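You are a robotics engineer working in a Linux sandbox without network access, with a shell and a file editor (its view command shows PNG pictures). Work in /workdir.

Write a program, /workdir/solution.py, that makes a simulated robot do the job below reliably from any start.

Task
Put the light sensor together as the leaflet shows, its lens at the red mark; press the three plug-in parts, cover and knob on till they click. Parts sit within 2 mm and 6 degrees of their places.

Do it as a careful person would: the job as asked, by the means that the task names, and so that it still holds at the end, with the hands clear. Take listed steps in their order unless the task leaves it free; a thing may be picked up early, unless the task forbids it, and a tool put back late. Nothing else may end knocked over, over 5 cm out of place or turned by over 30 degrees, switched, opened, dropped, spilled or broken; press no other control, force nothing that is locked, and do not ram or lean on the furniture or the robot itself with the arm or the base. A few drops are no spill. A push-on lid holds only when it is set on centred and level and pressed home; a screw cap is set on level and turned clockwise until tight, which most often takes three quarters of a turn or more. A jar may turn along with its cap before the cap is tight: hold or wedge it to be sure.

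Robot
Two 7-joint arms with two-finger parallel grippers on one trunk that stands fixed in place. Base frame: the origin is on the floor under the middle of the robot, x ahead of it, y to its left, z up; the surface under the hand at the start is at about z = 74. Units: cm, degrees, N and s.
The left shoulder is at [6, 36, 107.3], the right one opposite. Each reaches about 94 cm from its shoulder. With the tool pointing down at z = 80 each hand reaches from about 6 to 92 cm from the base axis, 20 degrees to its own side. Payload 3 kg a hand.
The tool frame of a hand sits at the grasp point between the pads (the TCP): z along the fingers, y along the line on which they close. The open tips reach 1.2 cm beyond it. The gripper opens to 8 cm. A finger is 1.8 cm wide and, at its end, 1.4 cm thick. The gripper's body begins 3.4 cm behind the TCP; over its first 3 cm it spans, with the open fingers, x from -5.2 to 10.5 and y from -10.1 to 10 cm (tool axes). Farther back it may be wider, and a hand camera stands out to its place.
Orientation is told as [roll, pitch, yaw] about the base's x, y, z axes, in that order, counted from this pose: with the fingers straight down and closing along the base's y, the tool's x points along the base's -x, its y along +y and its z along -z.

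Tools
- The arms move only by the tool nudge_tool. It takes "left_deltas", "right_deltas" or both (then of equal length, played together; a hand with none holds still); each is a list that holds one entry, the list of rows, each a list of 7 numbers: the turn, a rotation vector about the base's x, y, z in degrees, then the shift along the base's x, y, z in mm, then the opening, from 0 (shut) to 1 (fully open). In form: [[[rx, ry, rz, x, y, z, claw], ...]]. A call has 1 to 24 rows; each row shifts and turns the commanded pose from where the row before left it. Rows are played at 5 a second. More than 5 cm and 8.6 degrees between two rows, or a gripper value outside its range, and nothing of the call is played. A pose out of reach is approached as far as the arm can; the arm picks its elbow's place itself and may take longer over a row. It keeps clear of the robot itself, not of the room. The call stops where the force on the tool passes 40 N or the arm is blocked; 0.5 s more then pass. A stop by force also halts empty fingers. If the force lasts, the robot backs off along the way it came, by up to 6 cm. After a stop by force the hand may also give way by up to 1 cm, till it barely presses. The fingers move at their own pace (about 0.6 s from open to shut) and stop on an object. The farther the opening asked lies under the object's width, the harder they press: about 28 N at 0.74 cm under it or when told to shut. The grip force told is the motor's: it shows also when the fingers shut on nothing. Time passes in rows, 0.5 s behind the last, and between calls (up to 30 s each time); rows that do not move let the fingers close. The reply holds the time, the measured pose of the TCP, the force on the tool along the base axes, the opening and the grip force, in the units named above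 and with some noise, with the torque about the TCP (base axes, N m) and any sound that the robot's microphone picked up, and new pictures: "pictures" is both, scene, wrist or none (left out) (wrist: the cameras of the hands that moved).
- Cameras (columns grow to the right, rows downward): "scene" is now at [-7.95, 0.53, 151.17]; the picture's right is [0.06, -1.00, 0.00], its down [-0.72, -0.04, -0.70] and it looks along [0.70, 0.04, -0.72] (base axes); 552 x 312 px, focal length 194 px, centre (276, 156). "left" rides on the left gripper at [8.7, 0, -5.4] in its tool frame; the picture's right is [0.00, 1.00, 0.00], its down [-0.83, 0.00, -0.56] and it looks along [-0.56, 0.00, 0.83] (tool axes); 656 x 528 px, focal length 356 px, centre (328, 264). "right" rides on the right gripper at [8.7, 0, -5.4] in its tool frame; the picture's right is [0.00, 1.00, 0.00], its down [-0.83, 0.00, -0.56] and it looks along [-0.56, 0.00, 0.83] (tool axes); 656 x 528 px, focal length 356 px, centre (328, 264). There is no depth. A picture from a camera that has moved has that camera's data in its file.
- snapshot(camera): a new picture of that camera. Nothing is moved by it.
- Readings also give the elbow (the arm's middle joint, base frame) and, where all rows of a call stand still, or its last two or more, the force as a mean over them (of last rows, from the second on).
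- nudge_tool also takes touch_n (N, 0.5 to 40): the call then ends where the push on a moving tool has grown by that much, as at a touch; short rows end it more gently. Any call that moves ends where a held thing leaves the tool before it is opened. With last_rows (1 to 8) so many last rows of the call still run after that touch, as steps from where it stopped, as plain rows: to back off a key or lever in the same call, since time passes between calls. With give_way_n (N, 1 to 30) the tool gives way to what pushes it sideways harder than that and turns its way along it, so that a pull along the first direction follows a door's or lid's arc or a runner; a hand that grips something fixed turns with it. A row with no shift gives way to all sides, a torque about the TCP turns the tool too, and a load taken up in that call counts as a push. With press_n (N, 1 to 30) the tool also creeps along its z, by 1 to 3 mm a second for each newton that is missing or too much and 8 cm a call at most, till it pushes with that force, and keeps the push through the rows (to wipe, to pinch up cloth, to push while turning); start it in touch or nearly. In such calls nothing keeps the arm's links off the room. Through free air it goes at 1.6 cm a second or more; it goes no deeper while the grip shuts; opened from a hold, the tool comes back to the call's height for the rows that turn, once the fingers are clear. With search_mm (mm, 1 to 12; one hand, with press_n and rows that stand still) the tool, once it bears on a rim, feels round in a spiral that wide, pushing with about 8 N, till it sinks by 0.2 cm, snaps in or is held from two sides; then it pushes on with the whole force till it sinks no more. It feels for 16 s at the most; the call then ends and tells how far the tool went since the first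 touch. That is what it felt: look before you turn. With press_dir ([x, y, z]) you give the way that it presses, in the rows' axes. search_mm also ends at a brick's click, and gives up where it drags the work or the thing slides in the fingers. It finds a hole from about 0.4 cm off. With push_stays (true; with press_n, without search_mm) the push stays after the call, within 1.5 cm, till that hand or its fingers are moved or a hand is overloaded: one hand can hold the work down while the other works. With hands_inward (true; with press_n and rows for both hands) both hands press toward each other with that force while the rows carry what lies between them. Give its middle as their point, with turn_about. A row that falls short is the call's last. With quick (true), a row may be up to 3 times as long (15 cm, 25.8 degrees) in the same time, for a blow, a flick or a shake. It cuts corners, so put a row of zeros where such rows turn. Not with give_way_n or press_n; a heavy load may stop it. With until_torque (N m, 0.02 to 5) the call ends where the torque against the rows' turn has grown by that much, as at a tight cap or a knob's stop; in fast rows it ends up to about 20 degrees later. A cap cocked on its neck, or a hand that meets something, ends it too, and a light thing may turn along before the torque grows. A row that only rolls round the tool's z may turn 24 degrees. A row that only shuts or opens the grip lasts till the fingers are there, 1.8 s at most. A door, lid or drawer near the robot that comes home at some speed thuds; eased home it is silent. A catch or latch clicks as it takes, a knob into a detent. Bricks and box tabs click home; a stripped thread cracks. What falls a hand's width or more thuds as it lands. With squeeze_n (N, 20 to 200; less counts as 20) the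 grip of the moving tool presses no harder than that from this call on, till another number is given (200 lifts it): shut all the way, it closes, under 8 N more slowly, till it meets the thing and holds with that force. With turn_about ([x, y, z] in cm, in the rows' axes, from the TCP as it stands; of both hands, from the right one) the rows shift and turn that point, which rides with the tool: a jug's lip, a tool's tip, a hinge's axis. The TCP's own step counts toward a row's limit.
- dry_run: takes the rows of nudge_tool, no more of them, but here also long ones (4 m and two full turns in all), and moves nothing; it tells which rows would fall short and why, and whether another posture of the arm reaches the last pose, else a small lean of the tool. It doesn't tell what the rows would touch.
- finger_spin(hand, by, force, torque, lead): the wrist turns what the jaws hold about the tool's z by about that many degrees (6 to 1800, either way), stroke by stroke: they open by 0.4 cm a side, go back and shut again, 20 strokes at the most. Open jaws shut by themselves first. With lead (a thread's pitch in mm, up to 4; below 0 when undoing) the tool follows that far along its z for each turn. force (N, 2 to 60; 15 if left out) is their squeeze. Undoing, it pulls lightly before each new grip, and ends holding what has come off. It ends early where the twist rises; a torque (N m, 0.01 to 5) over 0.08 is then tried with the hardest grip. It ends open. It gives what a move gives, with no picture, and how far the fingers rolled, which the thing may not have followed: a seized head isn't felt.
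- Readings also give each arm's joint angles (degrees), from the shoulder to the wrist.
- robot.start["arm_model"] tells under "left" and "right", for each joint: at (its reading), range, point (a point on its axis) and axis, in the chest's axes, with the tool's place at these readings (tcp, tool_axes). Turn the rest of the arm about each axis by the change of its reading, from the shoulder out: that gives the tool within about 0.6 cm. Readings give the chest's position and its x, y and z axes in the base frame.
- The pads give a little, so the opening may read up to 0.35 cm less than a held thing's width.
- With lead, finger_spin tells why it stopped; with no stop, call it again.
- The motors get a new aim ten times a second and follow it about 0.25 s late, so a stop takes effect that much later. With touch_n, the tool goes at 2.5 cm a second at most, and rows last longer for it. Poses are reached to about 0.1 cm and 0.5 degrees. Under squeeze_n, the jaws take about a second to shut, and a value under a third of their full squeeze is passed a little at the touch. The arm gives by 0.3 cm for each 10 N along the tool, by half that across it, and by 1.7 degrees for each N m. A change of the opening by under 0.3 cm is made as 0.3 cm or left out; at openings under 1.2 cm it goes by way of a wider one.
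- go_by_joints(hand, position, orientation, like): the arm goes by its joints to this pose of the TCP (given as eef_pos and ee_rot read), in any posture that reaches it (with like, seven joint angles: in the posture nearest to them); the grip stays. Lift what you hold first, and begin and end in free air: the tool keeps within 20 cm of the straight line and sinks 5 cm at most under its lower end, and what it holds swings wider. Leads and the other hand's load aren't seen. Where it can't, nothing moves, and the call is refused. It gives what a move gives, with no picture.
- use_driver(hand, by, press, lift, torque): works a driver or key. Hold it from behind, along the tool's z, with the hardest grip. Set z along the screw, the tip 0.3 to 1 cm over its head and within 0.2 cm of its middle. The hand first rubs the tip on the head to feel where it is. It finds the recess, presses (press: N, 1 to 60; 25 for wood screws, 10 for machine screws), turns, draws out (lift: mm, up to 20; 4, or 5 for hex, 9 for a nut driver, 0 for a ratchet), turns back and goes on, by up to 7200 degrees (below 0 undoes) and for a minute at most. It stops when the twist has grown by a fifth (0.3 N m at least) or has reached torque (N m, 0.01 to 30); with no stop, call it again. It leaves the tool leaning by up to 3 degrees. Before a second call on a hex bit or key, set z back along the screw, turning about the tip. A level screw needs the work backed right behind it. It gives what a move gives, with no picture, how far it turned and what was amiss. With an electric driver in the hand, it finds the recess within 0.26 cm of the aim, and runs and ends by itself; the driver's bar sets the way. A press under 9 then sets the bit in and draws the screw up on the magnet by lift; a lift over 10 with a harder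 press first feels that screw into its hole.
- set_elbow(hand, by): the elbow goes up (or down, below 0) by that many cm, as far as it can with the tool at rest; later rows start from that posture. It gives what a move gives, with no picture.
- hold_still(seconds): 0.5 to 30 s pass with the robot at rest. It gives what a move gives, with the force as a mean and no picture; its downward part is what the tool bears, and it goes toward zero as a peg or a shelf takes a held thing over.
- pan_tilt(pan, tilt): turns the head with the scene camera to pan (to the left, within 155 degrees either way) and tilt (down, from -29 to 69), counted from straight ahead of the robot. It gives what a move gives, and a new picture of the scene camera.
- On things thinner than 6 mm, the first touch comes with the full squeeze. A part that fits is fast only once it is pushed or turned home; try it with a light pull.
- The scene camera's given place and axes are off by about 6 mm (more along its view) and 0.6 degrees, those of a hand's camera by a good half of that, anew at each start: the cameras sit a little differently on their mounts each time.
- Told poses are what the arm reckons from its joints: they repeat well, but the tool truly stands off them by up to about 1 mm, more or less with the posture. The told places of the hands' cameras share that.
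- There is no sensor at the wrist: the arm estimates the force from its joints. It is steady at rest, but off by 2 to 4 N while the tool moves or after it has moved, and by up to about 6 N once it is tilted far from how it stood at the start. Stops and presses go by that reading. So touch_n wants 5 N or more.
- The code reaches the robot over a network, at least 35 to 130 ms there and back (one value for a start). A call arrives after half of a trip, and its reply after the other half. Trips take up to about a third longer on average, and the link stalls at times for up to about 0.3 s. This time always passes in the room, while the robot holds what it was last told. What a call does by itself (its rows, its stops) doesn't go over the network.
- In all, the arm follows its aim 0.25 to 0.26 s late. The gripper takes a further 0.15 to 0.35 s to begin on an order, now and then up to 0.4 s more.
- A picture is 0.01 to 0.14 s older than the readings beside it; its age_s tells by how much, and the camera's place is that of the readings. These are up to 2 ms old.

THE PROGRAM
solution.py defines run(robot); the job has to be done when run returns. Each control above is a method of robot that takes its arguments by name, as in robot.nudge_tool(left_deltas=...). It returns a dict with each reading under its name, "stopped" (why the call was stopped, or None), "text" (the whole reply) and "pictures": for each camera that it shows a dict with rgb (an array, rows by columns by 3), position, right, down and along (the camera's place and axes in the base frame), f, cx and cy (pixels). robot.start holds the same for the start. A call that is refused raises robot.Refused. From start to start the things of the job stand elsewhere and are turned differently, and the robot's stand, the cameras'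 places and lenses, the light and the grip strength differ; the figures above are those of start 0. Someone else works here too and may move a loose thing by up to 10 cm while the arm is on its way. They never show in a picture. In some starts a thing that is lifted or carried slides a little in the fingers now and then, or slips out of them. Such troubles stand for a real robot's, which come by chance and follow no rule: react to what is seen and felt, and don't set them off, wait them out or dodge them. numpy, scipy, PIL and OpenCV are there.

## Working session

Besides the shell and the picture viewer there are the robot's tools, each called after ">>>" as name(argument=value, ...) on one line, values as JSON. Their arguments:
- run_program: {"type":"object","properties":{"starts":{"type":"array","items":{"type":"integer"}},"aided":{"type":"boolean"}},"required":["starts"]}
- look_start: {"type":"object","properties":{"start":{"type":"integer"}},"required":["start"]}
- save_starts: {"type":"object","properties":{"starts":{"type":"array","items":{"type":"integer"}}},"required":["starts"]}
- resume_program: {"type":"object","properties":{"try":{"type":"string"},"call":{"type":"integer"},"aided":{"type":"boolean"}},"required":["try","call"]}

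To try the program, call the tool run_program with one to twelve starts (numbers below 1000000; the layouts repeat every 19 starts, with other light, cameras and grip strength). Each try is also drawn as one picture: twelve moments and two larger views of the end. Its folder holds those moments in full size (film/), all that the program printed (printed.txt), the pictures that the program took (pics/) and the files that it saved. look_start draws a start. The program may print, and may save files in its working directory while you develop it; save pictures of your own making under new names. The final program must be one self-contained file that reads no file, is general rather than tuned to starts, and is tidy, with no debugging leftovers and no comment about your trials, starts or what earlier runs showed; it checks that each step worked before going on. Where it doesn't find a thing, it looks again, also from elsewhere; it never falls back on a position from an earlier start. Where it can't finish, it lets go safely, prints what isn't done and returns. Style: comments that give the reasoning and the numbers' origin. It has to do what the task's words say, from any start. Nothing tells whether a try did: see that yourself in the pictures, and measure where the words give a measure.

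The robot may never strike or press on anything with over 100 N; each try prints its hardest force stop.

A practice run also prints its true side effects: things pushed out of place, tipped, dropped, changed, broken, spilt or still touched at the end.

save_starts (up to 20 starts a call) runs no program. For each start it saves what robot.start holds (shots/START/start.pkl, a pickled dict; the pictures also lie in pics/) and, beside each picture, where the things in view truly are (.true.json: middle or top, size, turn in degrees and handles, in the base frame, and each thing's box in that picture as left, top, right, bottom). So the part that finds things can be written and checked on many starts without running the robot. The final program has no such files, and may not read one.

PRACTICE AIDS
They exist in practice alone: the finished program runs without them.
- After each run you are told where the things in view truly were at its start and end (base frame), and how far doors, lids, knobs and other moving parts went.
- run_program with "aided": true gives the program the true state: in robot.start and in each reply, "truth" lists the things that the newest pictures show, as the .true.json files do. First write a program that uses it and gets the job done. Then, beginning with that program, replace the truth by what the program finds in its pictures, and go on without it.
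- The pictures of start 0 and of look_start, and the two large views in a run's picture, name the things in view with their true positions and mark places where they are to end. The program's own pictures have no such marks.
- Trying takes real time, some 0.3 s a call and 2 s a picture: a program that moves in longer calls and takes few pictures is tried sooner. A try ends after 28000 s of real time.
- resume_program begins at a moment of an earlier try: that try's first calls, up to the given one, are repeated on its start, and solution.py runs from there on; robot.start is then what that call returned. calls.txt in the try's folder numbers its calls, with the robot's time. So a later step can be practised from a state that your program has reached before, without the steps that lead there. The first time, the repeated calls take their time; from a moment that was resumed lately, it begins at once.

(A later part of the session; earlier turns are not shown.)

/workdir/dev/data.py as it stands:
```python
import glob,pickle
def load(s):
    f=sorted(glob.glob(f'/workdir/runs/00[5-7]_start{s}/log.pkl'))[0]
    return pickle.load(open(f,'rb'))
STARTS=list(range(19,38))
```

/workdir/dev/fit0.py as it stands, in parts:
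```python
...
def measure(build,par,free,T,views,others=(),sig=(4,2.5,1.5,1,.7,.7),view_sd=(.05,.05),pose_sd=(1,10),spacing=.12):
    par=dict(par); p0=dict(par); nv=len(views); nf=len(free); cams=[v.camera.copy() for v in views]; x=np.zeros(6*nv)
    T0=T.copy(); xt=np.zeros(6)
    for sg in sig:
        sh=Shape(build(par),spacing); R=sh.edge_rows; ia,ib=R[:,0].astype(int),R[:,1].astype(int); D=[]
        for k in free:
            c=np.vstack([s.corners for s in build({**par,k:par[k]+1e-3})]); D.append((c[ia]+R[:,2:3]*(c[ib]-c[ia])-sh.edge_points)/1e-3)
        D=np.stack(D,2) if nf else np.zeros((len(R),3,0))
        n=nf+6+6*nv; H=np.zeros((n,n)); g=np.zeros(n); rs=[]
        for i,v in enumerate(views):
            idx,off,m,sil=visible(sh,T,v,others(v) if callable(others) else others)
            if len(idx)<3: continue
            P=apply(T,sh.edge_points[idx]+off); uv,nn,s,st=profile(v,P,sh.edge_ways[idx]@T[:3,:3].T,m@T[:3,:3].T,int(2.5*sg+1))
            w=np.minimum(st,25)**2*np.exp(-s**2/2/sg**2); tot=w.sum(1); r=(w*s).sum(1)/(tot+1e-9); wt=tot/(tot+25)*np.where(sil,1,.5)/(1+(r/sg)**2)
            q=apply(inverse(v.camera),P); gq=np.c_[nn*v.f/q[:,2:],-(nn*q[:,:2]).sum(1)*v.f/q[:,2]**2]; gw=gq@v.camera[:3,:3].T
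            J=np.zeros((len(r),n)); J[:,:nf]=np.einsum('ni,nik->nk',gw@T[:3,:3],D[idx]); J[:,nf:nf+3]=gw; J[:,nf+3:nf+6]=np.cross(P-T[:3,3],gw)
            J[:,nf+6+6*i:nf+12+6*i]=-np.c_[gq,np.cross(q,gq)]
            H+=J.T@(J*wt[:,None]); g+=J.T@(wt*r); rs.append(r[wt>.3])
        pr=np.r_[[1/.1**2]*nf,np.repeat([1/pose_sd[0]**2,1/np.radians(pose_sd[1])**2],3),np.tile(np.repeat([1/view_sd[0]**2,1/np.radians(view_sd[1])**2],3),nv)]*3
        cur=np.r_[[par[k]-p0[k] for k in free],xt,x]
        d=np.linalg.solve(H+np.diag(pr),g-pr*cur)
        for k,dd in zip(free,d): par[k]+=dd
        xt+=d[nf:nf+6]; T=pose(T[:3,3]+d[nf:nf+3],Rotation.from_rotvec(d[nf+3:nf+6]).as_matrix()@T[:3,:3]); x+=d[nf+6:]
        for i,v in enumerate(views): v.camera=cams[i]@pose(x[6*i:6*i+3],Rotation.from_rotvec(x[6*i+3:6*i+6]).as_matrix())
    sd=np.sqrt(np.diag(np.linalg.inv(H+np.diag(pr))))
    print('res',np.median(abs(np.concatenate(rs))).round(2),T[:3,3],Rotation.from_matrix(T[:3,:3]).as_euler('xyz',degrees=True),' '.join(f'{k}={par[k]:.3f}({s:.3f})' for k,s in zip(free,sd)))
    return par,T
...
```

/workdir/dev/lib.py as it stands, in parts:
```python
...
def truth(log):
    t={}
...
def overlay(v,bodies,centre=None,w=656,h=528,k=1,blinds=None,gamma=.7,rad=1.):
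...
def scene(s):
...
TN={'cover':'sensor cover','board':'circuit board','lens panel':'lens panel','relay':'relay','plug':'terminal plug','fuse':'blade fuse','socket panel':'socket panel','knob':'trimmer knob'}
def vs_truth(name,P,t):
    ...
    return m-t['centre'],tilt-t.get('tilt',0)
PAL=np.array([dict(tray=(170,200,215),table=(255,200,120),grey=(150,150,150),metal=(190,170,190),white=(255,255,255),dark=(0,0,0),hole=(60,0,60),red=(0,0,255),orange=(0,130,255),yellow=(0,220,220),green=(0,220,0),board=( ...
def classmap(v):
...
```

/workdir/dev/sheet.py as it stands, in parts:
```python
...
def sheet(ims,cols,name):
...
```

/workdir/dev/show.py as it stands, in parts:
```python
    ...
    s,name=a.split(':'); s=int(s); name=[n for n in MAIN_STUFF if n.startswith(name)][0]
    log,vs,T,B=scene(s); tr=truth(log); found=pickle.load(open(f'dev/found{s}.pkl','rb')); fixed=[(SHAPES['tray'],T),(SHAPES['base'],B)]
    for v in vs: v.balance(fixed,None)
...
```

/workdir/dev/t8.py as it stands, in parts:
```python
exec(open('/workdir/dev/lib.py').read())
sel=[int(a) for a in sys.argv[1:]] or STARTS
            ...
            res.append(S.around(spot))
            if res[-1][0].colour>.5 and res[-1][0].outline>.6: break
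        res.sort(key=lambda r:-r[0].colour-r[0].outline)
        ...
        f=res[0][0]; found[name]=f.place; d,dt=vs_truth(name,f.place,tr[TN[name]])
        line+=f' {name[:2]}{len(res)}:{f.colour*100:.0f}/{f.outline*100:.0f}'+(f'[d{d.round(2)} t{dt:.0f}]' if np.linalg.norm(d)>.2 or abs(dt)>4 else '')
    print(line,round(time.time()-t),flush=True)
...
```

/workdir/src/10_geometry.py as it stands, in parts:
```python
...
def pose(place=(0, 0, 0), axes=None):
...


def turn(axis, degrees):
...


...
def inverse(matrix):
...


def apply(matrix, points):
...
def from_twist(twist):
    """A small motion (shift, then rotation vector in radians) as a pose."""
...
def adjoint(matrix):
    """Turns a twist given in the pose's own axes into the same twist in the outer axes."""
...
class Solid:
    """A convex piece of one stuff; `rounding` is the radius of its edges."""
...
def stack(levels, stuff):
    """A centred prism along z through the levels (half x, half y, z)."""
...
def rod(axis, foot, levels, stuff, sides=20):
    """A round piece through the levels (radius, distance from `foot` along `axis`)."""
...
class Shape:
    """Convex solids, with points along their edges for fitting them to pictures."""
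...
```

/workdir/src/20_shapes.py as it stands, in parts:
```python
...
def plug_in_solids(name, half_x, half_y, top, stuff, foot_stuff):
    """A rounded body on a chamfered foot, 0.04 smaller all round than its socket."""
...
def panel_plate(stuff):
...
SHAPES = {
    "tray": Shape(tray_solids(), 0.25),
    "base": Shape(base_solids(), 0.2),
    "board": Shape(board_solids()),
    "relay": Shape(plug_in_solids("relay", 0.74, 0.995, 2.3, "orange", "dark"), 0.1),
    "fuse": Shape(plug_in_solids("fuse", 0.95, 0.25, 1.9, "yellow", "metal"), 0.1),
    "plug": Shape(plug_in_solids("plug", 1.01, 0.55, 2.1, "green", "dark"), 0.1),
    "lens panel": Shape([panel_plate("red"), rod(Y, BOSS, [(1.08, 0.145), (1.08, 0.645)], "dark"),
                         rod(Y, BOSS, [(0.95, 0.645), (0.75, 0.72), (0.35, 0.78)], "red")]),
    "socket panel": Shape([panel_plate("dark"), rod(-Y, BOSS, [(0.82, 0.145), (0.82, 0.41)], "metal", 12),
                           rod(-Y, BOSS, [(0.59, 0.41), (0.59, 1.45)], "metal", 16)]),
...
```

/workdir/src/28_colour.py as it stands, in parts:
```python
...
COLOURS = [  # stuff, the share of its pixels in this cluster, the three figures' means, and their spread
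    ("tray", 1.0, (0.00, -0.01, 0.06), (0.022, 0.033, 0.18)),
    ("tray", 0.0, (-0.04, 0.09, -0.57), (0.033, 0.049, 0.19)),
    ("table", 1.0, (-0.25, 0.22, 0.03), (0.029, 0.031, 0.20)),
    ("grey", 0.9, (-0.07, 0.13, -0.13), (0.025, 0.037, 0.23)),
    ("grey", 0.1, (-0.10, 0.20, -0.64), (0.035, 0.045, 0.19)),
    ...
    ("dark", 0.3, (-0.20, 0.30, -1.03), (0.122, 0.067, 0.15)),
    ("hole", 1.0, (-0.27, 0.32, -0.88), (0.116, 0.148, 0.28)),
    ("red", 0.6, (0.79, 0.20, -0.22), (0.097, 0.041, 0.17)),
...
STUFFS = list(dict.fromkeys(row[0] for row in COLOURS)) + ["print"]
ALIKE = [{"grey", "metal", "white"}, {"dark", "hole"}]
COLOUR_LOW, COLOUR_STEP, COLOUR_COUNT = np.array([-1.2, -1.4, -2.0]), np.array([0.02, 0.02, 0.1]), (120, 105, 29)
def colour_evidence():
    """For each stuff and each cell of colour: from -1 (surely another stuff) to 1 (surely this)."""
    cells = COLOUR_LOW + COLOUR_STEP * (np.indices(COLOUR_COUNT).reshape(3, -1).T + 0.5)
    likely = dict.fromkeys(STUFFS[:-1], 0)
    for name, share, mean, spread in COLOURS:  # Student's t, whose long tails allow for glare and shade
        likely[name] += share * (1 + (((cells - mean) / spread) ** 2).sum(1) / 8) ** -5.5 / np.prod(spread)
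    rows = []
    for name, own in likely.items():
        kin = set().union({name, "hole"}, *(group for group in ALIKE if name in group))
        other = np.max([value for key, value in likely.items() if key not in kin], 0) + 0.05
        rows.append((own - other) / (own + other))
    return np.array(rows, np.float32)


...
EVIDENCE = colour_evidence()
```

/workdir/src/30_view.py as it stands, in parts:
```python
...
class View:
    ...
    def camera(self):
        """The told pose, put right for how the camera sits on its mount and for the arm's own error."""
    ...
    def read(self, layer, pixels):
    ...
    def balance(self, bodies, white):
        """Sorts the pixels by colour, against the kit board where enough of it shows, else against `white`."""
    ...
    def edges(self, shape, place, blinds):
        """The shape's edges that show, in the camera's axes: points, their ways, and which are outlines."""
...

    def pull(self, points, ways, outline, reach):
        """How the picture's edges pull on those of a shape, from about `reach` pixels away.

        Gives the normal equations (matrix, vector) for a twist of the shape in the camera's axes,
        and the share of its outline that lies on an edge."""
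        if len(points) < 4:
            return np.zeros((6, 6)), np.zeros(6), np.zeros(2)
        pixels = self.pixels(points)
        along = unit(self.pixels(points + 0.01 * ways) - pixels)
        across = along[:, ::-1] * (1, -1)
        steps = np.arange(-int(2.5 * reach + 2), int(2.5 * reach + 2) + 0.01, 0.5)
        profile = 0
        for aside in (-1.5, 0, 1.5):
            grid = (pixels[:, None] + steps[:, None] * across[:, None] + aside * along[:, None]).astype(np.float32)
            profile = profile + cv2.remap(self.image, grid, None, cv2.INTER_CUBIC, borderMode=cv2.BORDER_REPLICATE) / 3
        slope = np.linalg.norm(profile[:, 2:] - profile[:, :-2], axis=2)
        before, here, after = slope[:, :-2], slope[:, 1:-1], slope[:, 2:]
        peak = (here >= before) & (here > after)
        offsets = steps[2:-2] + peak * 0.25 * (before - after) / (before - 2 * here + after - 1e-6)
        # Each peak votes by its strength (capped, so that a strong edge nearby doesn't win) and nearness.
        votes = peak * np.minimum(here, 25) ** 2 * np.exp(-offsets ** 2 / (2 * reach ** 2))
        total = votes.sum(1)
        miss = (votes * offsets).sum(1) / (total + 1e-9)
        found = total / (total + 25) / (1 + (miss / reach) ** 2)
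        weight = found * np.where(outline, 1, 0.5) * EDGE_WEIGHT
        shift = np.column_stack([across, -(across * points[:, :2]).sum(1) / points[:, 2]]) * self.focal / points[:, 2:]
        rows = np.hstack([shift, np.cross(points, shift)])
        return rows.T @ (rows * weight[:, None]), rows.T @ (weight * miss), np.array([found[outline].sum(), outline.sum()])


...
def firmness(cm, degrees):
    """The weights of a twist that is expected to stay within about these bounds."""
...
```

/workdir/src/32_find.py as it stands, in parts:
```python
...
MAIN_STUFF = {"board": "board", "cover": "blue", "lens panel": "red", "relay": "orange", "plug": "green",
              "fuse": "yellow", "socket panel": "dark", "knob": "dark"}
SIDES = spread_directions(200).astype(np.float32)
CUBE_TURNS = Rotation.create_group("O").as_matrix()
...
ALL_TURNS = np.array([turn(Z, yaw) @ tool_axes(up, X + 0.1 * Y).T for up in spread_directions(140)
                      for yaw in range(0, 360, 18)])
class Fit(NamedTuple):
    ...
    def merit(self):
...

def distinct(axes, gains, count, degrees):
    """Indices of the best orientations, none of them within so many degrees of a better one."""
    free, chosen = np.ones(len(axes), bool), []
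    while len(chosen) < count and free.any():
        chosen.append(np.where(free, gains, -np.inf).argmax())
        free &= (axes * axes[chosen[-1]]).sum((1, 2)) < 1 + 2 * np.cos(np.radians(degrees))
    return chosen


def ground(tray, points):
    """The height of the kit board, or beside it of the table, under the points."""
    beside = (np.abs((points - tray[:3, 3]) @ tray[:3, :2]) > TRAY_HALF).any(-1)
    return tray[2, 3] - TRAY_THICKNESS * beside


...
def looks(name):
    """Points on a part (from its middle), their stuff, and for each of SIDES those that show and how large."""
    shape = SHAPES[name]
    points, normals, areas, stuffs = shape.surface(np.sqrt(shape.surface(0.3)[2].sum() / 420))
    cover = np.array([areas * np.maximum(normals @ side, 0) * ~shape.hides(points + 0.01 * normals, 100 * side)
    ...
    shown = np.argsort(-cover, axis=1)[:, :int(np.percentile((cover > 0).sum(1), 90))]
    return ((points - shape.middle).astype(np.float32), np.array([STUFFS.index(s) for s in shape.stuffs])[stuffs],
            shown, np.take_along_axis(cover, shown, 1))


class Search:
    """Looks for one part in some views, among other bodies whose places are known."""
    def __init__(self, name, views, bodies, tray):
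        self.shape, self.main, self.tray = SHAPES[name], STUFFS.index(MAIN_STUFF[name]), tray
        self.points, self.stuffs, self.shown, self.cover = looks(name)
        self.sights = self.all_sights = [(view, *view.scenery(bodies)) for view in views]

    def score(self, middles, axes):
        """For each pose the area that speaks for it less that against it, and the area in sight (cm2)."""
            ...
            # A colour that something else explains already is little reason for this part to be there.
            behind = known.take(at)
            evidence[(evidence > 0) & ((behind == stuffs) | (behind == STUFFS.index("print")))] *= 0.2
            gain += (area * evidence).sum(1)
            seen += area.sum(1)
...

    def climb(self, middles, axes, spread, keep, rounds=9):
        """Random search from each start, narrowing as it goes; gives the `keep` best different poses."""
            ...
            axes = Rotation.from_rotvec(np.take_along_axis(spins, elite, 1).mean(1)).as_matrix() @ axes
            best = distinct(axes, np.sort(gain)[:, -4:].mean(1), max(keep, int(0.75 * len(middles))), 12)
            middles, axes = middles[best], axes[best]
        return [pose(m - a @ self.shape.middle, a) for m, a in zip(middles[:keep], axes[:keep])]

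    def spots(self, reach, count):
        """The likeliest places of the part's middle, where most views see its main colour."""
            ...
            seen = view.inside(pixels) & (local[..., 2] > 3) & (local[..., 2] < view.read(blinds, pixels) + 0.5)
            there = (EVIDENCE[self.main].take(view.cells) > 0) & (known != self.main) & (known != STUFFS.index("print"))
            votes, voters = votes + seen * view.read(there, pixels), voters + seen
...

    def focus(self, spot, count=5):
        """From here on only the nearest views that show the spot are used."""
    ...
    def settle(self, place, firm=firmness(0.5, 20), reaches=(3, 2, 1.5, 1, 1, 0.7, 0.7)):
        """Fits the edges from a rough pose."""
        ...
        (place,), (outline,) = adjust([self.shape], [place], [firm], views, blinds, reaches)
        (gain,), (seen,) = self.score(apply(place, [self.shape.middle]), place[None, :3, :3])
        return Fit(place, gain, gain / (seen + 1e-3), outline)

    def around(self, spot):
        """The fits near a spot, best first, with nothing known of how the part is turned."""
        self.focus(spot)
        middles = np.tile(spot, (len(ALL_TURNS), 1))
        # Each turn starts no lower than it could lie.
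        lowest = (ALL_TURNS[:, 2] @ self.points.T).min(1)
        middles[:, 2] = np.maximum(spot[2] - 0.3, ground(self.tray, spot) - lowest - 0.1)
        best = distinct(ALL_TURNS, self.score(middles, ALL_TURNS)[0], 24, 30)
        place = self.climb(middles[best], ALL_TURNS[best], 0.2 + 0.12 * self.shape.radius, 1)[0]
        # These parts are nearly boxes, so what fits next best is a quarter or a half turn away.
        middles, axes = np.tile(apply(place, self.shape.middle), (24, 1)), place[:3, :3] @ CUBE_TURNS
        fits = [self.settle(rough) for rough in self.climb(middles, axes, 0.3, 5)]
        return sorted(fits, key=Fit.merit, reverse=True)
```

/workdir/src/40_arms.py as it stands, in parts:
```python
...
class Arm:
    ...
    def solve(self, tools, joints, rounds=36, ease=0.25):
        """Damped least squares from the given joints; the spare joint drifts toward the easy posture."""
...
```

View /workdir/v/a.png

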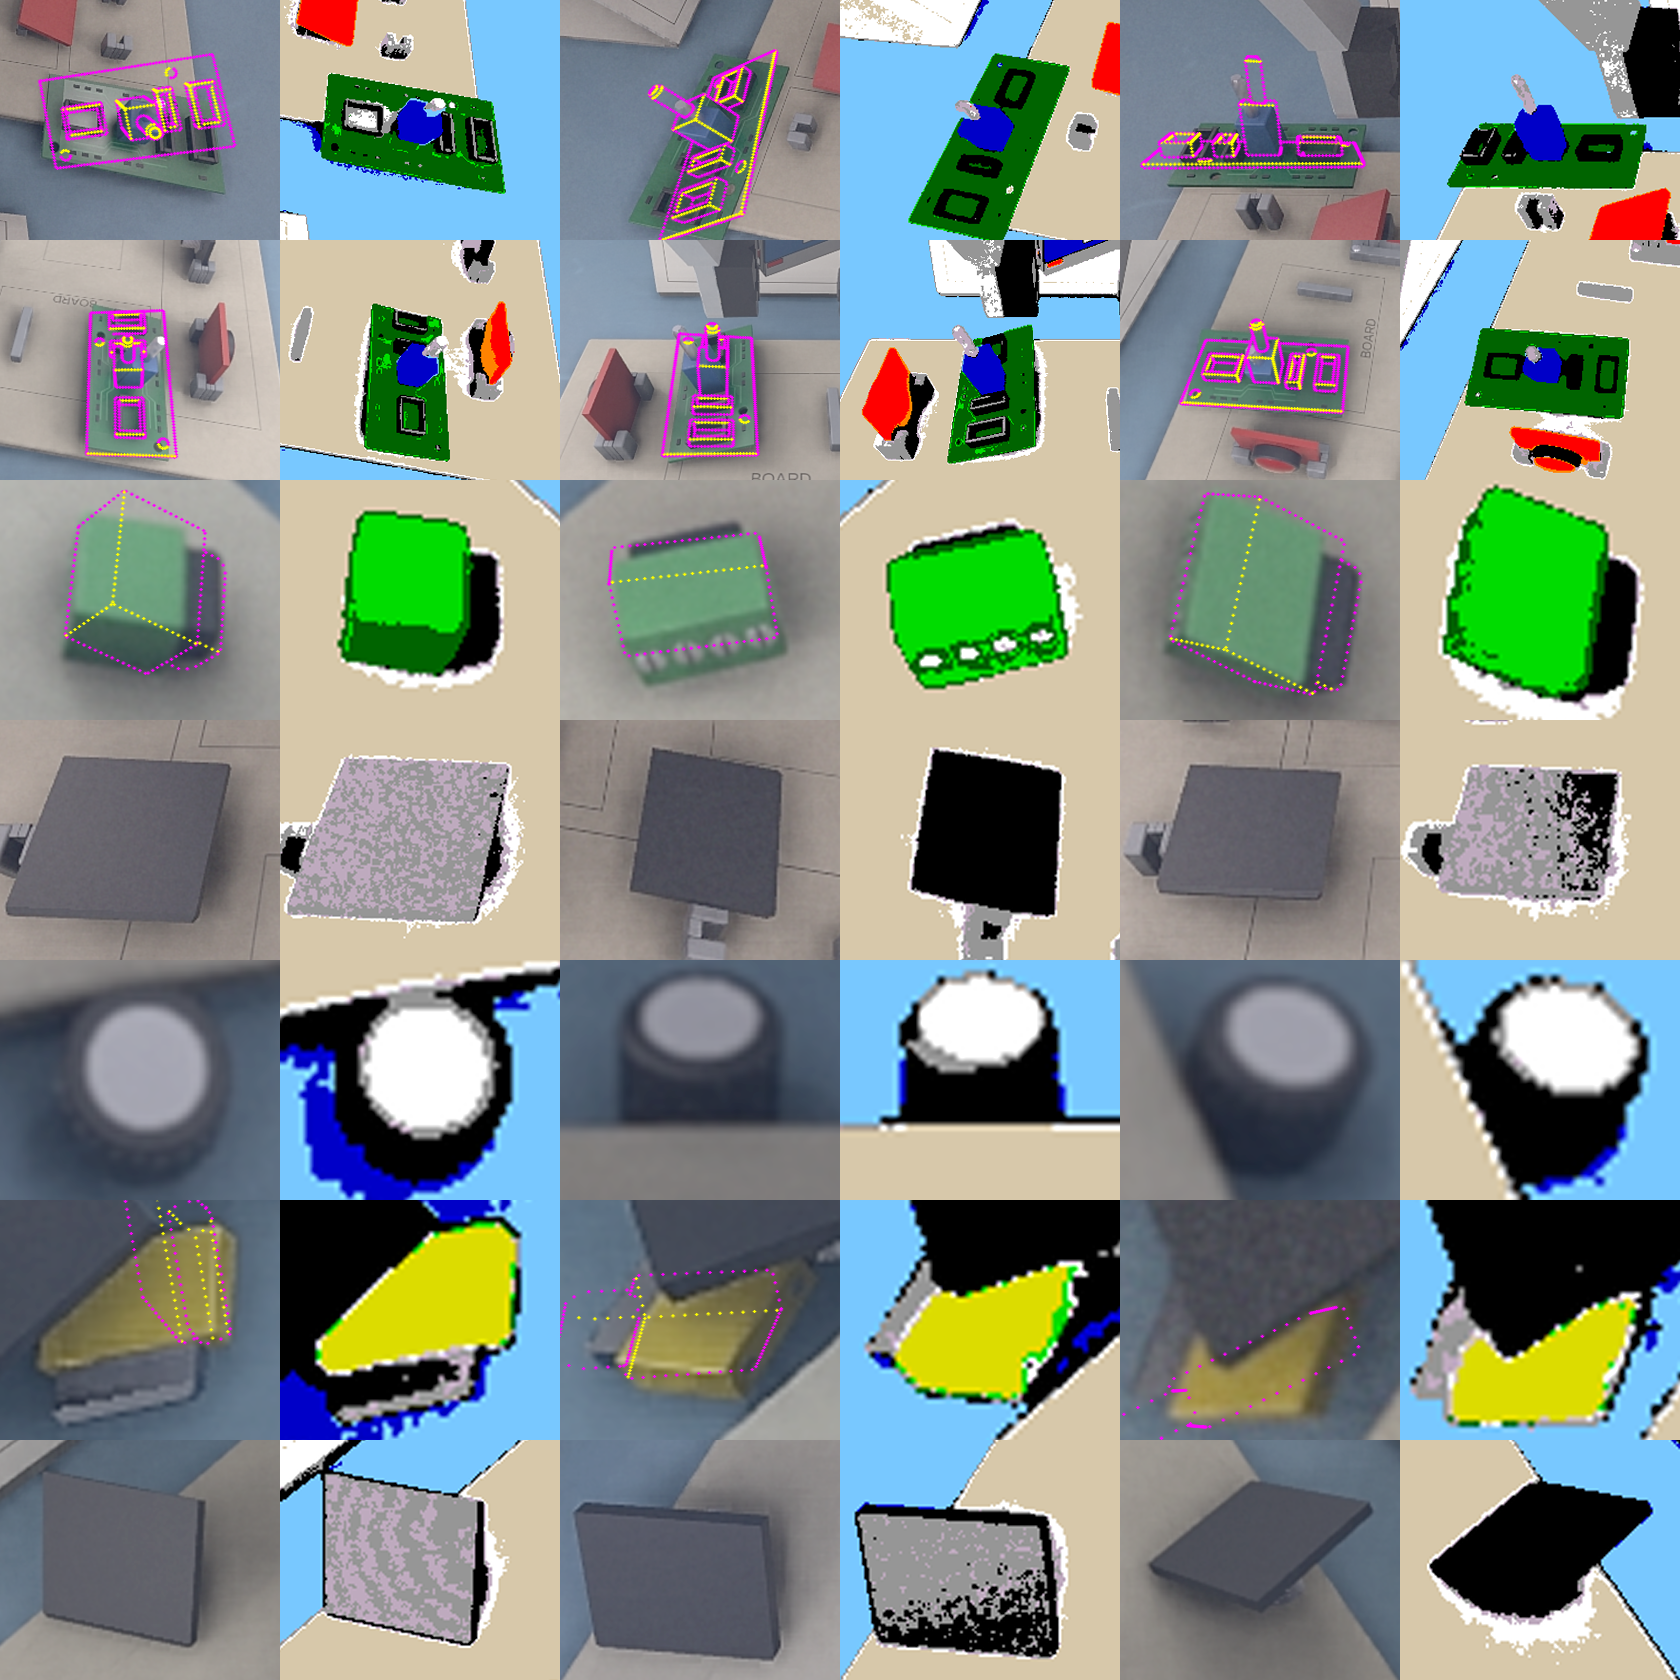

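```bash
cd /workdir && python - <<'E'
s=open('/workdir/src/28_colour.py').read()
s=s.replace('''    ("tray", 1.0, (0.00, -0.01, 0.06), (0.022, 0.033, 0.18)),
    ("tray", 0.0, (-0.04, 0.09, -0.57), (0.033, 0.049, 0.19)),
''','''    ("tray", 0.85, (0.00, -0.01, 0.06), (0.022, 0.033, 0.18)),
    ("tray", 0.15, (-0.03, 0.06, -0.45), (0.030, 0.045, 0.20)),
''')
s=s.replace('''    ("table", 1.0, (-0.25, 0.22, 0.03), (0.029, 0.031, 0.20)),
''','''    ("table", 0.9, (-0.25, 0.22, 0.03), (0.029, 0.031, 0.20)),
    ("table", 0.1, (-0.27, 0.27, -0.45), (0.035, 0.040, 0.20)),
''')
s=s.replace('''    ("hole",''','''    ("slate", 1.0, (-0.09, 0.20, -0.58), (0.035, 0.050, 0.24)),
    ("hole",''')
s=s.replace('''ALIKE = [{"grey", "metal", "white"}, {"dark", "hole"}]''','''# Stuffs that colour alone doesn't part; one of a group is no evidence against another.
ALIKE = [{"grey", "metal", "white"}, {"dark", "hole", "slate"}, {"slate", "grey", "metal"}, {"green", "board"}]
KIN = np.array([[a == b or b == "print" or any({a, b} <= group for group in ALIKE) for b in STUFFS] + [False]
                for a in STUFFS])''')
s=s.replace('''        kin = set().union({name, "hole"}, *(group for group in ALIKE if name in group))
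        other = np.max([value for key, value in likely.items() if key not in kin], 0) + 0.05
''','''        rivals = [key for key, kin in zip(likely, KIN[STUFFS.index(name)]) if not kin and key != "hole"]
        other = np.max([likely[key] for key in rivals], 0) + 0.5
''')
open('/workdir/src/28_colour.py','w').write(s)
s=open('/workdir/src/20_shapes.py').read()
s=s.replace('panel_plate("dark")','panel_plate("slate")')
s=s.replace('''Shape(plug_in_solids("plug", 1.01, 0.55, 2.1, "green", "dark"), 0.1),''','''Shape(plug_in_solids("plug", 1.01, 0.55, 2.1, "green", "dark")
                  + [rod(Z, (x, 0, 0), [(0.17, 2.05), (0.17, 2.11)], "metal", 8) for x in (-0.75, -0.25, 0.25, 0.75)], 0.1),''')
s+='''# The turns that leave a part looking and fitting the same.
TWINS = {name: [turn(Z, yaw) for yaw in range(0, 360, {"relay": 180, "fuse": 180, "plug": 180, "knob": 15}.get(name, 360))]
         for name in SHAPES}
'''
open('/workdir/src/20_shapes.py','w').write(s)

s=open('/workdir/src/32_find.py').read()
s=s.replace('"socket panel": "dark"','"socket panel": "slate"')
a=s.index('def distinct('); b=s.index('def ground(')
s=s[:a]+s[b:]
s=s.replace('''    """Points on a part (from its middle), their stuff, and for each of SIDES those that show and how large."""''','''    """The middle of a part's main stuff, points on the part from there, their stuff, and for each
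    of SIDES those that show and how large."""''')
s=s.replace('''    return ((points - shape.middle).astype(np.float32), np.array([STUFFS.index(s) for s in shape.stuffs])[stuffs],
''','''    main = np.vstack([solid.corners for solid in shape.solids if solid.stuff == MAIN_STUFF[name]][:1])
    pivot = (main.min(0) + main.max(0)) / 2
    return (pivot, (points - pivot).astype(np.float32), np.array([STUFFS.index(s) for s in shape.stuffs])[stuffs],
''')
s=s.replace('''        self.points, self.stuffs, self.shown, self.cover = looks(name)
''','''        self.pivot, self.points, self.stuffs, self.shown, self.cover = looks(name)
        self.twins, self.bodies = np.array(TWINS[name]), bodies
''')
s=s.replace('''            behind = known.take(at)
            evidence[(evidence > 0) & ((behind == stuffs) | (behind == STUFFS.index("print")))] *= 0.2
''','''            evidence[(evidence > 0) & KIN[stuffs, known.take(at)]] *= 0.2
''')
s=s.replace('''    def climb(self''','''    def distinct(self, axes, gains, count, degrees):
        """Indices of the best orientations, none of them within so many degrees of a better one."""
        free, chosen = np.ones(len(axes), bool), []
        while len(chosen) < count and free.any():
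            chosen.append(np.where(free, gains, -np.inf).argmax())
            traces = axes.reshape(-1, 9) @ (axes[chosen[-1]] @ self.twins).reshape(-1, 9).T
            free &= traces.max(1) < 1 + 2 * np.cos(np.radians(degrees))
        return chosen

    def climb(self''')
s=s.replace("best = distinct(axes, np.sort","best = self.distinct(axes, np.sort")
s=s.replace("pose(m - a @ self.shape.middle, a)","pose(m - a @ self.pivot, a)")
s=s.replace("self.score(apply(place, [self.shape.middle])","self.score(apply(place, [self.pivot])")
s=s.replace('''(EVIDENCE[self.main].take(view.cells) > 0) & (known != self.main) & (known != STUFFS.index("print"))''','''(EVIDENCE[self.main].take(view.cells) > 0) & ~KIN[self.main].take(known)''')
a=s.index('    def around(self')
s=s[:a]+'''    def around(self, spot):
        """The fits near a spot, best first, with nothing known of how the part is turned."""
        self.focus(spot, 4)
        middles = np.tile(spot, (len(ALL_TURNS), 1))
        # Each turn starts no lower than it could lie.
        lowest = (ALL_TURNS[:, 2] @ self.points.T).min(1)
        middles[:, 2] = np.maximum(spot[2] - 0.3, ground(self.tray, spot) - lowest - 0.1)
        best = self.distinct(ALL_TURNS, self.score(middles, ALL_TURNS)[0], 20, 30)
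        place = self.climb(middles[best], ALL_TURNS[best], 0.2 + 0.12 * self.shape.radius, 1)[0]
        self.focus(spot, 7)
        return self.look_alikes(self.polish(place, 0.35).place)

    def polish(self, place, spread):
        """The fit that colour and edges lead to from a pose that is off by about `spread` cm."""
        return self.settle(self.climb(apply(place, [self.pivot]), place[None, :3, :3], spread, 1, 12)[0])

    def look_alikes(self, place):
        """These parts are nearly boxes, so what fits next best is a quarter or a half turn away."""
        middles, axes = np.tile(apply(place, self.pivot), (24, 1)), place[:3, :3] @ CUBE_TURNS
        best = self.distinct(axes, self.score(middles, axes)[0], 10, 45)
        fits = [self.settle(rough) for rough in [place] + self.climb(middles[best], axes[best], 0.2, 4, 6)]
        best = self.distinct(np.array([fit.place[:3, :3] for fit in fits]), [fit.merit() for fit in fits], 4, 45)
        return [fits[i] for i in best]
'''
open('/workdir/src/32_find.py','w').write(s)
s=open('/workdir/dev/lib.py').read()
s=s.replace("hole=(60,0,60)","slate=(70,70,70),hole=(60,0,60)")
open('/workdir/dev/lib.py','w').write(s)
s=open('/workdir/dev/t8.py').read()
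s=s.replace("colour>.5 and","colour>.4 and").replace("28)),3)","28)),5)").replace("{f.outline*100:.0f}'+","{f.outline*100:.0f}'+(f'~{res[0][1].merit()/f.merit():.2f}' if len(res[0])>1 and res[0][1].merit()/f.merit()>.85 else '')+")
open('/workdir/dev/t8.py','w').write(s)
E
cat > dev/all8.sh <<'E'
export OMP_NUM_THREADS=1; (python dev/t8.py 19 20 21 22 23 24 25 26 27 28 > /tmp/a.txt & python dev/t8.py 29 30 31 32 33 34 35 36 37 > /tmp/b.txt; wait); cat /tmp/a.txt /tmp/b.txt
E
bash dev/all8.sh
```

```text
19 bo2:60/50 co2:42/22~0.94[d[0.05 0.31 0.18] t178] le1:67/66 re1:71/64 pl1:75/64 fu1:67/66 so1:74/70~1.00[d[0.13 0.01 0.11] t98] kn2:54/66 27
20 bo2:22/27[d[0.28 0.17 0.74] t18] co2:56/20~0.92[d[0.21 0.21 0.4 ] t169] le1:64/75 re1:68/78 pl1:68/80 fu1:79/77 so1:75/73~0.99[d[0.01 0.11 0.17] t98] kn1:53/83 20
21 bo1:50/75 co3:47/25[d[-0.21 -0.13  0.83] t160] le1:70/77 re1:86/81 pl1:76/73 fu1:82/71 so1:81/84~0.96 kn1:52/86 20
22 bo1:56/71 co3:42/27[d[ 0.1  -0.25  0.39] t173] le1:58/75~0.86 re1:77/80 pl1:68/68 fu1:-14/31~1.02[d[-0.97  0.04  0.52] t-21] so1:79/66~0.90 kn1:52/85 19
23 bo2:-28/28~1.01[d[-1.26 -0.03 -0.8 ] t123] co2:54/21~0.85[d[ 0.04 -0.28  0.57] t162] le1:89/75~0.97 re1:83/78 pl1:74/68 fu1:81/66 so1:55/84~0.95 kn1:53/81 23
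24 bo1:60/71 co2:64/27~0.97[d[-0.13 -0.55  0.14] t178] le2:26/58[d[-0.04  0.2   0.08] t-0] re1:60/74 pl1:74/80 fu1:60/73 so1:45/66~0.95[d[-0.08  0.08  0.21] t176] kn1:54/83 19
25 bo1:65/73 co2:54/42~0.91[d[-0.04 -0.03  0.06] t180] le1:59/78~0.96 re1:82/78 pl1:69/77 fu1:64/71 so1:74/68~0.96[d[ 0.06 -0.06  0.05] t98] kn1:67/74 14
26 bo2:59/58 co2:37/10~0.90[d[-0.11 -0.52  1.55] t109] le2:8/60~0.96 re1:85/76 pl1:73/69 fu1:70/72 so2:37/74 kn5:20/24[d[ 6.7  29.7   0.09] t100] 33
27 bo1:70/65 co2:46/32~0.91[d[-0.21 -0.83  0.08] t180] le1:62/79 re1:90/79 pl1:75/72 fu1:77/78 so1:59/71~1.00[d[-0.03  0.    0.15] t98] kn1:45/87 23
28 bo1:60/76 co2:59/42~0.97[d[-0.01  0.03  0.05] t180] le1:68/73~0.90 re1:83/82 pl1:78/76 fu1:78/76 so1:71/87~0.91 kn1:61/81 20
29 bo2:65/59 co2:52/32~0.99[d[ 0.09 -0.63  0.1 ] t180] le1:68/75 re1:66/75 pl1:77/72 fu1:82/68 so1:79/80~0.88 kn1:57/86 25
30 bo3:-6/39~1.43[d[-0.15  0.77 -0.94] t116] co2:49/33~0.97[d[-0.13 -0.57  0.01] t180] le1:62/74 re1:78/81 pl1:75/78 fu1:75/75 so1:84/86~0.92 kn1:50/87 22
31 bo1:63/70 co2:50/22~0.98[d[-0.21  0.1   0.4 ] t173] le1:69/79 re1:77/80 pl1:70/68 fu1:74/76 so1:40/65~0.95[d[-0.09  0.1   0.2 ] t176] kn1:55/78 14
32 bo1:62/67 co1:58/82~1.00 le1:50/73~1.00 re1:75/77 pl1:73/72 fu1:75/78 so1:54/81~0.99 kn1:45/86 19
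33 bo1:65/69 co2:63/42[d[-0.   -0.02 -0.04] t179] le1:65/72 re1:86/75 pl1:77/74 fu1:80/69 so1:77/79~0.94[d[-0.05  0.07  0.05] t97] kn1:57/86 20
34 bo1:69/75 co3:43/23[d[-0.29 -0.12  1.  ] t151] le1:69/71~0.87 re1:72/75 pl1:81/68 fu1:64/79 so4:36/67~0.86[d[-0.01  0.02  0.24] t176] kn4:51/84 27
35 bo1:62/72 co2:60/32~0.88[d[ 0.02 -0.2   0.09] t174] le1:65/74~0.85 re1:82/81 pl1:79/74 fu1:76/80 so1:91/82~0.90 kn1:60/83 19
36 bo1:63/71 co2:51/16~0.89[d[-0.49 -0.27  0.89] t154] le1:69/74 re1:63/67 pl1:79/67 fu1:74/70 so1:52/79~0.93 kn5:31/81 17
37 bo1:60/67 co2:46/21~0.94[d[-0.03 -0.95  0.28] t176] le1:61/79~0.94 re1:84/76 pl1:72/78 fu1:81/78 so5:28/70~1.00 kn3:44/82 21
```

```bash
cd /workdir && python - <<'E'
s=open('/workdir/src/32_find.py').read()
s=s.replace("if solid.stuff == MAIN_STUFF[name]][:1])","if solid.stuff == MAIN_STUFF[name]])")
open('/workdir/src/32_find.py','w').write(s)
E
cat > dev/dbg.py <<'E'
exec(open('/workdir/dev/lib.py').read())
ims=[]
for a in sys.argv[1:]:
    s,name=a.split(':'); s=int(s); name=[n for n in MAIN_STUFF if n.startswith(name)][0]
    log,vs,T,B=scene(s); tr=truth(log); found=pickle.load(open(f'dev/found{s}.pkl','rb')); fixed=[(SHAPES['tray'],T),(SHAPES['base'],B)]
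    for v in vs: v.balance(fixed,None)
    c=np.array(tr[TN[name]]['centre']); names=list(MAIN_STUFF); S=Search(name,vs,fixed+[(SHAPES[n],found[n]) for n in names[:names.index(name)]],T)
    sp=S.spots(((-14,14.5),(-28,28)),5); print(a,tr[TN[name]],np.array(sp).round(1).tolist())
    spot=min(sp,key=lambda p:np.linalg.norm(p-c)); fits=S.around(spot)
    for f in fits: print('  ',*[np.round(x,2) for x in (f.gain,f.colour,f.outline,*vs_truth(name,f.place,tr[TN[name]]))])
    for v,bl,_ in S.sights[:6]:
        k=200/(2*SHAPES[name].radius*v.focal/np.linalg.norm(v.camera[:3,3]-c))
        ims.append(overlay(v,[(SHAPES[name],fits[0].place)],c,280,240,k,bl))
    while len(ims)%6: ims.append(ims[0]*0)
sheet(ims,6,'v/a.png')
E
OMP_NUM_THREADS=1 python dev/dbg.py 19:so 24:so 23:bo 30:bo 26:le
```

```text
19:so {'name': 'socket panel', 'centre': [69.6, 17.8, 75.7], 'size': [1.6, 3.9, 3.4], 'yaw': -12.0, 'tilt': 41, 'foot_top_z': [73.9, 77.5]} [[69.4, 17.4, 75.9]]
   36.48 0.74 0.7 [0.13 0.01 0.11] 98.12
   35.58 0.69 0.72 [0.09 0.02 0.07] 0.0
   28.98 0.55 0.35 [ 0.2  -0.14  0.32] 53.2
   29.91 0.59 0.32 [ 0.19 -0.17  0.26] 51.58
24:so {'name': 'socket panel', 'centre': [65.0, 13.8, 76.5], 'size': [1.6, 3.9, 3.4], 'yaw': -90.0, 'tilt': 2, 'foot_top_z': [74.8, 78.3]} [[64.9, 14.5, 76.4], [75.0, -5.1, 75.4], [76.1, 8.5, 75.4], [67.8, -21.5, 76.4]]
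   20.23 0.45 0.66 [-0.08  0.08  0.21] 175.86
   19.25 0.46 0.65 [-0.08  0.08  0.05] -0.13
   18.97 0.43 0.42 [ 0.09 -0.    0.12] 89.22
   17.36 0.39 0.38 [-0.22 -0.05  0.11] 85.77
23:bo {'name': 'circuit board', 'centre': [74.6, 20.3, 76.9], 'size': [8.6, 4.4, 4.2], 'yaw': 90.0, 'tilt': 0, 'foot_top_z': [74.8, 79.0]} [[73.5, 17.9, 75.4], [73.4, 23.9, 75.4]]
   -27.13 -0.28 0.28 [-1.26 -0.03 -0.8 ] 122.55
   -27.51 -0.31 0.27 [-1.81 -0.52 -0.33] 121.98
   -29.74 -0.29 0.25 [-1.31 -0.5  -0.77] 124.96
   -30.11 -0.32 0.26 [-1.77 -0.35 -0.38] 124.74
30:bo {'name': 'circuit board', 'centre': [65.3, 12.1, 76.9], 'size': [8.6, 4.4, 4.2], 'yaw': -161.0, 'tilt': 0, 'foot_top_z': [74.8, 79.0]} [[67.1, 12.0, 75.4], [61.5, 10.0, 75.4], [77.8, -2.4, 75.4]]
   -10.12 -0.06 0.39 [-0.15  0.77 -0.94] 115.54
   -16.63 -0.1 0.28 [-0.04  0.34  1.02] 27.3
   -18.22 -0.1 0.36 [-0.14  0.76 -0.9 ] 114.78
   -44.63 -0.27 0.29 [ 1.   -2.49  0.64] 64.98
26:le {'name': 'lens panel', 'centre': [65.2, 30.2, 76.5], 'size': [0.9, 3.9, 3.4], 'yaw': 116.0, 'tilt': 10, 'foot_top_z': [74.7, 78.2]} [[65.2, 30.6, 76.9], [66.1, 33.8, 76.4]]
   4.59 0.1 0.59 [ 0.11 -0.01  0.16] 159.9
   3.78 0.08 0.6 [0.1  0.01 0.04] 0.36
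   0.68 0.01 0.31 [-0.02 -0.11  0.14] 82.56
   -5.23 -0.1 0.3 [0.17 0.08 0.  ] 76.29
```

View /workdir/v/a.png

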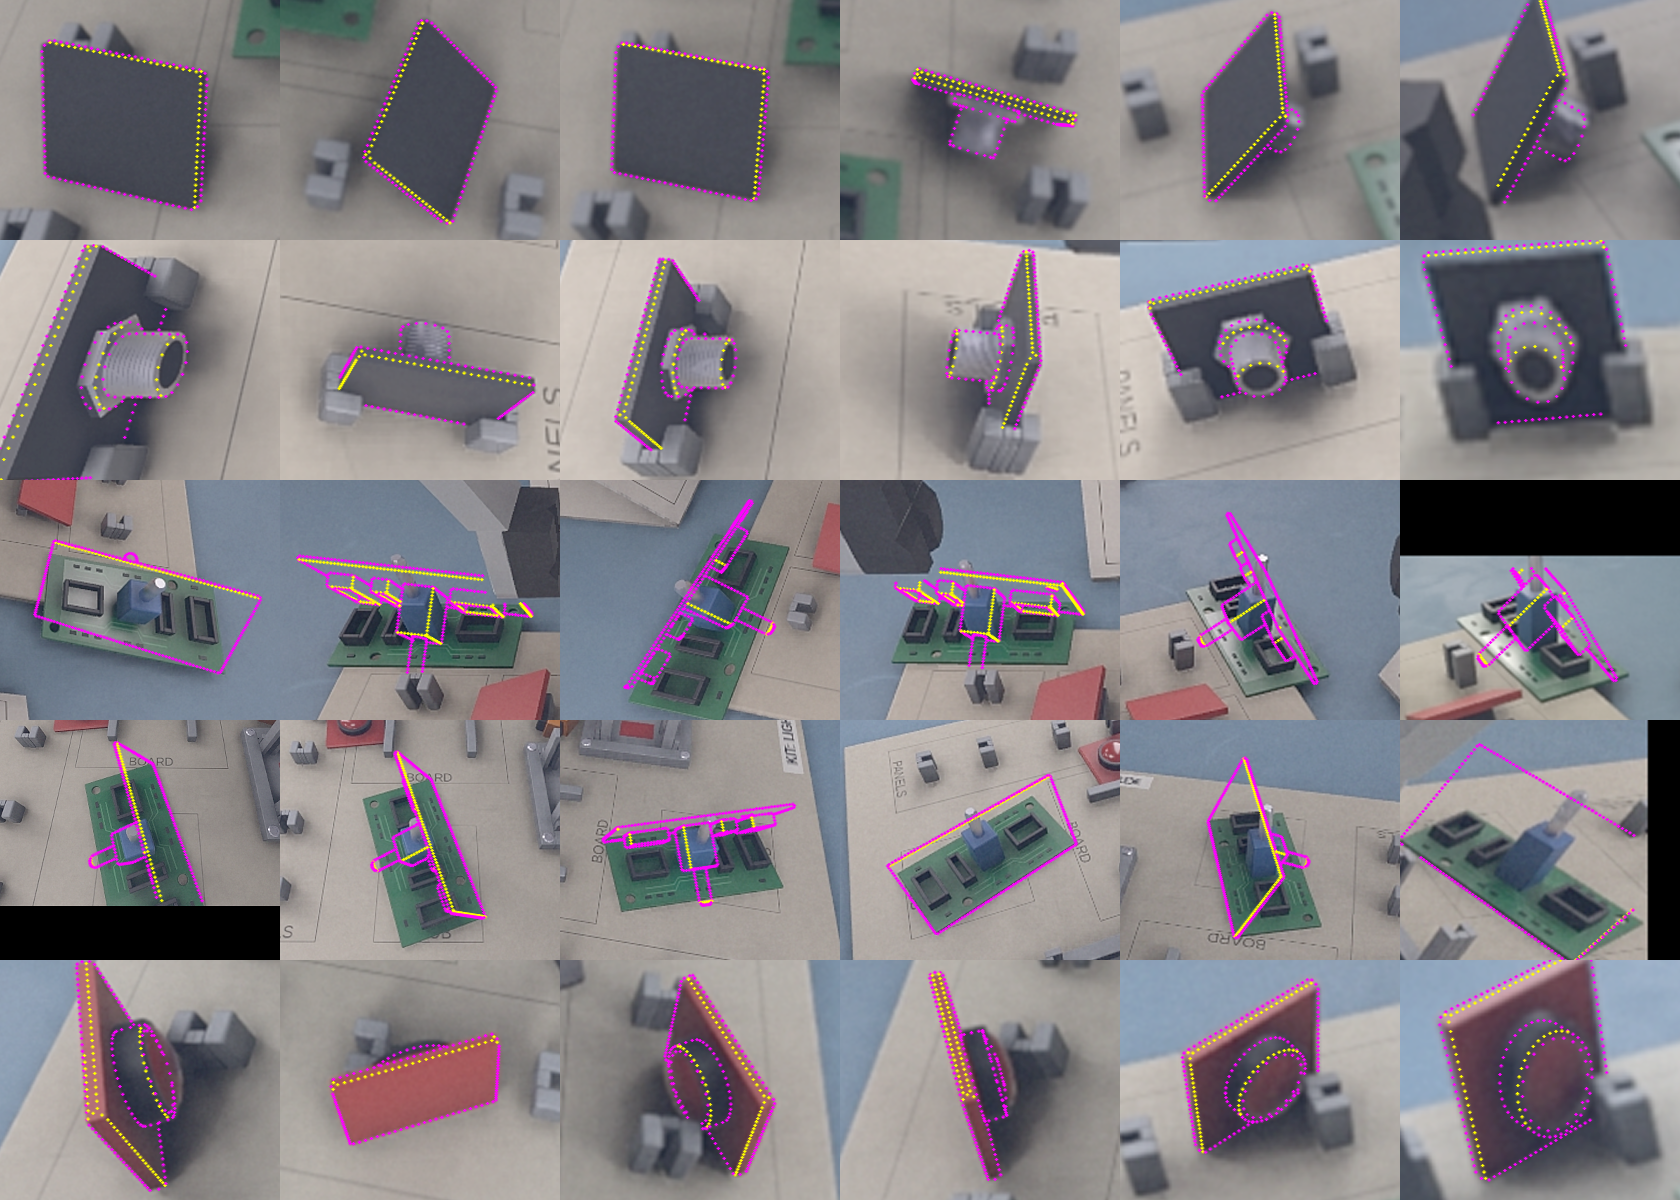

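```bash
cd /workdir && cat > dev/pm.py <<'E'
# parameter fit of a shape over several scenes
exec(open('/workdir/dev/lib.py').read())
def pfit(build,par,free,cases,iters=(2,1.5,1,1,.7,.7),spacing=.08):
    par=dict(par); cases=[list(c) for c in cases]
    for reach in iters:
        sh=Shape(build(par),spacing); R=sh.edge_rows; ia,ib=R[:,0].astype(int),R[:,1].astype(int); D=[]
        for k in free:
            c=np.vstack([s.corners for s in build({**par,k:par[k]+1e-3})]); D.append((c[ia]+R[:,2:3]*(c[ib]-c[ia])-sh.edge_points)/1e-3)
        D=np.stack(D,2); from scipy.spatial import cKDTree; tree=cKDTree(sh.edge_points); nf=len(free); n=nf+6*len(cases); H=np.zeros((n,n)); g=np.zeros(n); sh_=np.zeros(2)
        for ci,(T,sights) in enumerate(cases):
            for v,bl,_ in sights:
                P,W,o=v.edges(sh,T,bl)
                if len(P)<4: continue
                L=inverse(v.camera)@T; idx=tree.query(apply(inverse(L),P))[1]
                rows,miss,wt,fo=pull_rows(v,P,W,o,reach); J=np.zeros((len(P),n)); J[:,:nf]=np.einsum('ni,nik->nk',rows[:,:3]@L[:3,:3],D[idx]); J[:,nf+6*ci:nf+6*ci+6]=rows@adjoint(L)
                H+=J.T@(J*wt[:,None]); g+=J.T@(wt*miss); sh_+=[fo.sum(),len(fo)]
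        pr=np.r_[[100]*nf,np.tile(firmness(.3,10),len(cases))]; d=np.linalg.solve(H+np.diag(pr),g)
        for k,x in zip(free,d): par[k]+=x
        for ci,c in enumerate(cases): c[0]=c[0]@from_twist(d[nf+6*ci:nf+6*ci+6])
    print(round(sh_[0]/sh_[1],3),' '.join(f'{k}={par[k]:.3f}' for k in free))
    return par,cases
import inspect,textwrap
src=open('/workdir/src/30_view.py').read(); a=src.index('    def pull('); b=src.index('        return rows.T @')
exec(textwrap.dedent(src[a:b]).replace('def pull(','def pull_rows(')+'    return rows,miss,weight,found\n')
def case(s,name,n=7):
    log,vs,T,B=scene(s); tr=truth(log); found=pickle.load(open(f'/workdir/dev/found{s}.pkl','rb')); fixed=[(SHAPES['tray'],T),(SHAPES['base'],B)]
    for v in vs: v.balance(fixed,None)
    t=tr[TN[name]]; S=Search(name,vs,fixed,T); S.focus(np.array(t['centre']),n)
    fits=S.look_alikes(found[name]); f=min(fits,key=lambda f:abs(vs_truth(name,f.place,t)[1])-f.outline*10)
    return f.place,S.sights
E
cat > dev/m4.py <<'E'
exec(open('/workdir/dev/pm.py').read())
cases=[case(s,'socket panel') for s in(24,31,34,28,21)]
def build(p):
    hexa=Solid([(p['rn']*np.cos(p['a']+k*np.pi/3),y,p['zb']+p['rn']*np.sin(p['a']+k*np.pi/3)) for k in range(6) for y in(-p['t'],-p['yn'])],'metal')
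    return [stack([(p['w']-p['c'],p['t']-p['c'],0),(p['w'],p['t'],p['hc']),(p['w'],p['t'],p['h'])],'slate'),hexa,rod(-Y,(0,0,p['zb']),[(p['r'],p['yn']),(p['r'],p['L'])],'metal',16),rod(-Y,(0,0,p['zb']),[(p['rh'],p['L']-.1),(p['rh'],p['L']+.01)],'dark',12)]
best=None
for a in(0,15,30,45):
    p0=dict(rn=.9,a=np.radians(a),zb=1.88,t=.145,yn=.41,w=1.94,c=.075,hc=.15,h=3.45,r=.59,L=1.45,rh=.43)
    par,cs=pfit(build,p0,list(p0),cases,(2,1.5,1,1,.7,.7,.7,.7))
    if a==0 or a==30: 
        sh=Shape(build(par),.08); ims=[]
        T,sights=cs[0]
        for v,bl,_ in [sights[i] for i in(0,2,3,4)]:
            c=apply(T,sh.middle); ims.append(overlay(v,[(sh,T)],c,440,400,330/(5.2*v.focal/np.linalg.norm(v.camera[:3,3]-c)),bl))
        best=(best or [])+ims
sheet(best,4,'v/a.png')
print([ (round(apply(T,sh.corners)[:,2].min(),2),round(np.degrees(np.arccos(T[2,2])),1)) for T,_ in cs])
E
OMP_NUM_THREADS=1 python dev/m4.py
```

```text
0.754 rn=0.913 a=0.003 zb=1.794 t=0.154 yn=0.444 w=1.940 c=0.081 hc=0.149 h=3.463 r=0.609 L=1.444 rh=0.455
0.753 rn=0.914 a=0.010 zb=1.794 t=0.154 yn=0.445 w=1.940 c=0.081 hc=0.149 h=3.463 r=0.609 L=1.445 rh=0.455
0.724 rn=0.918 a=0.518 zb=1.802 t=0.153 yn=0.444 w=1.940 c=0.080 hc=0.150 h=3.463 r=0.607 L=1.449 rh=0.455
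0.751 rn=0.913 a=1.035 zb=1.794 t=0.154 yn=0.444 w=1.940 c=0.081 hc=0.148 h=3.463 r=0.608 L=1.445 rh=0.455
[(np.float64(74.85), np.float64(2.0)), (np.float64(74.85), np.float64(2.0)), (np.float64(74.89), np.float64(2.2)), (np.float64(74.85), np.float64(41.3)), (np.float64(74.83), np.float64(41.3))]
```

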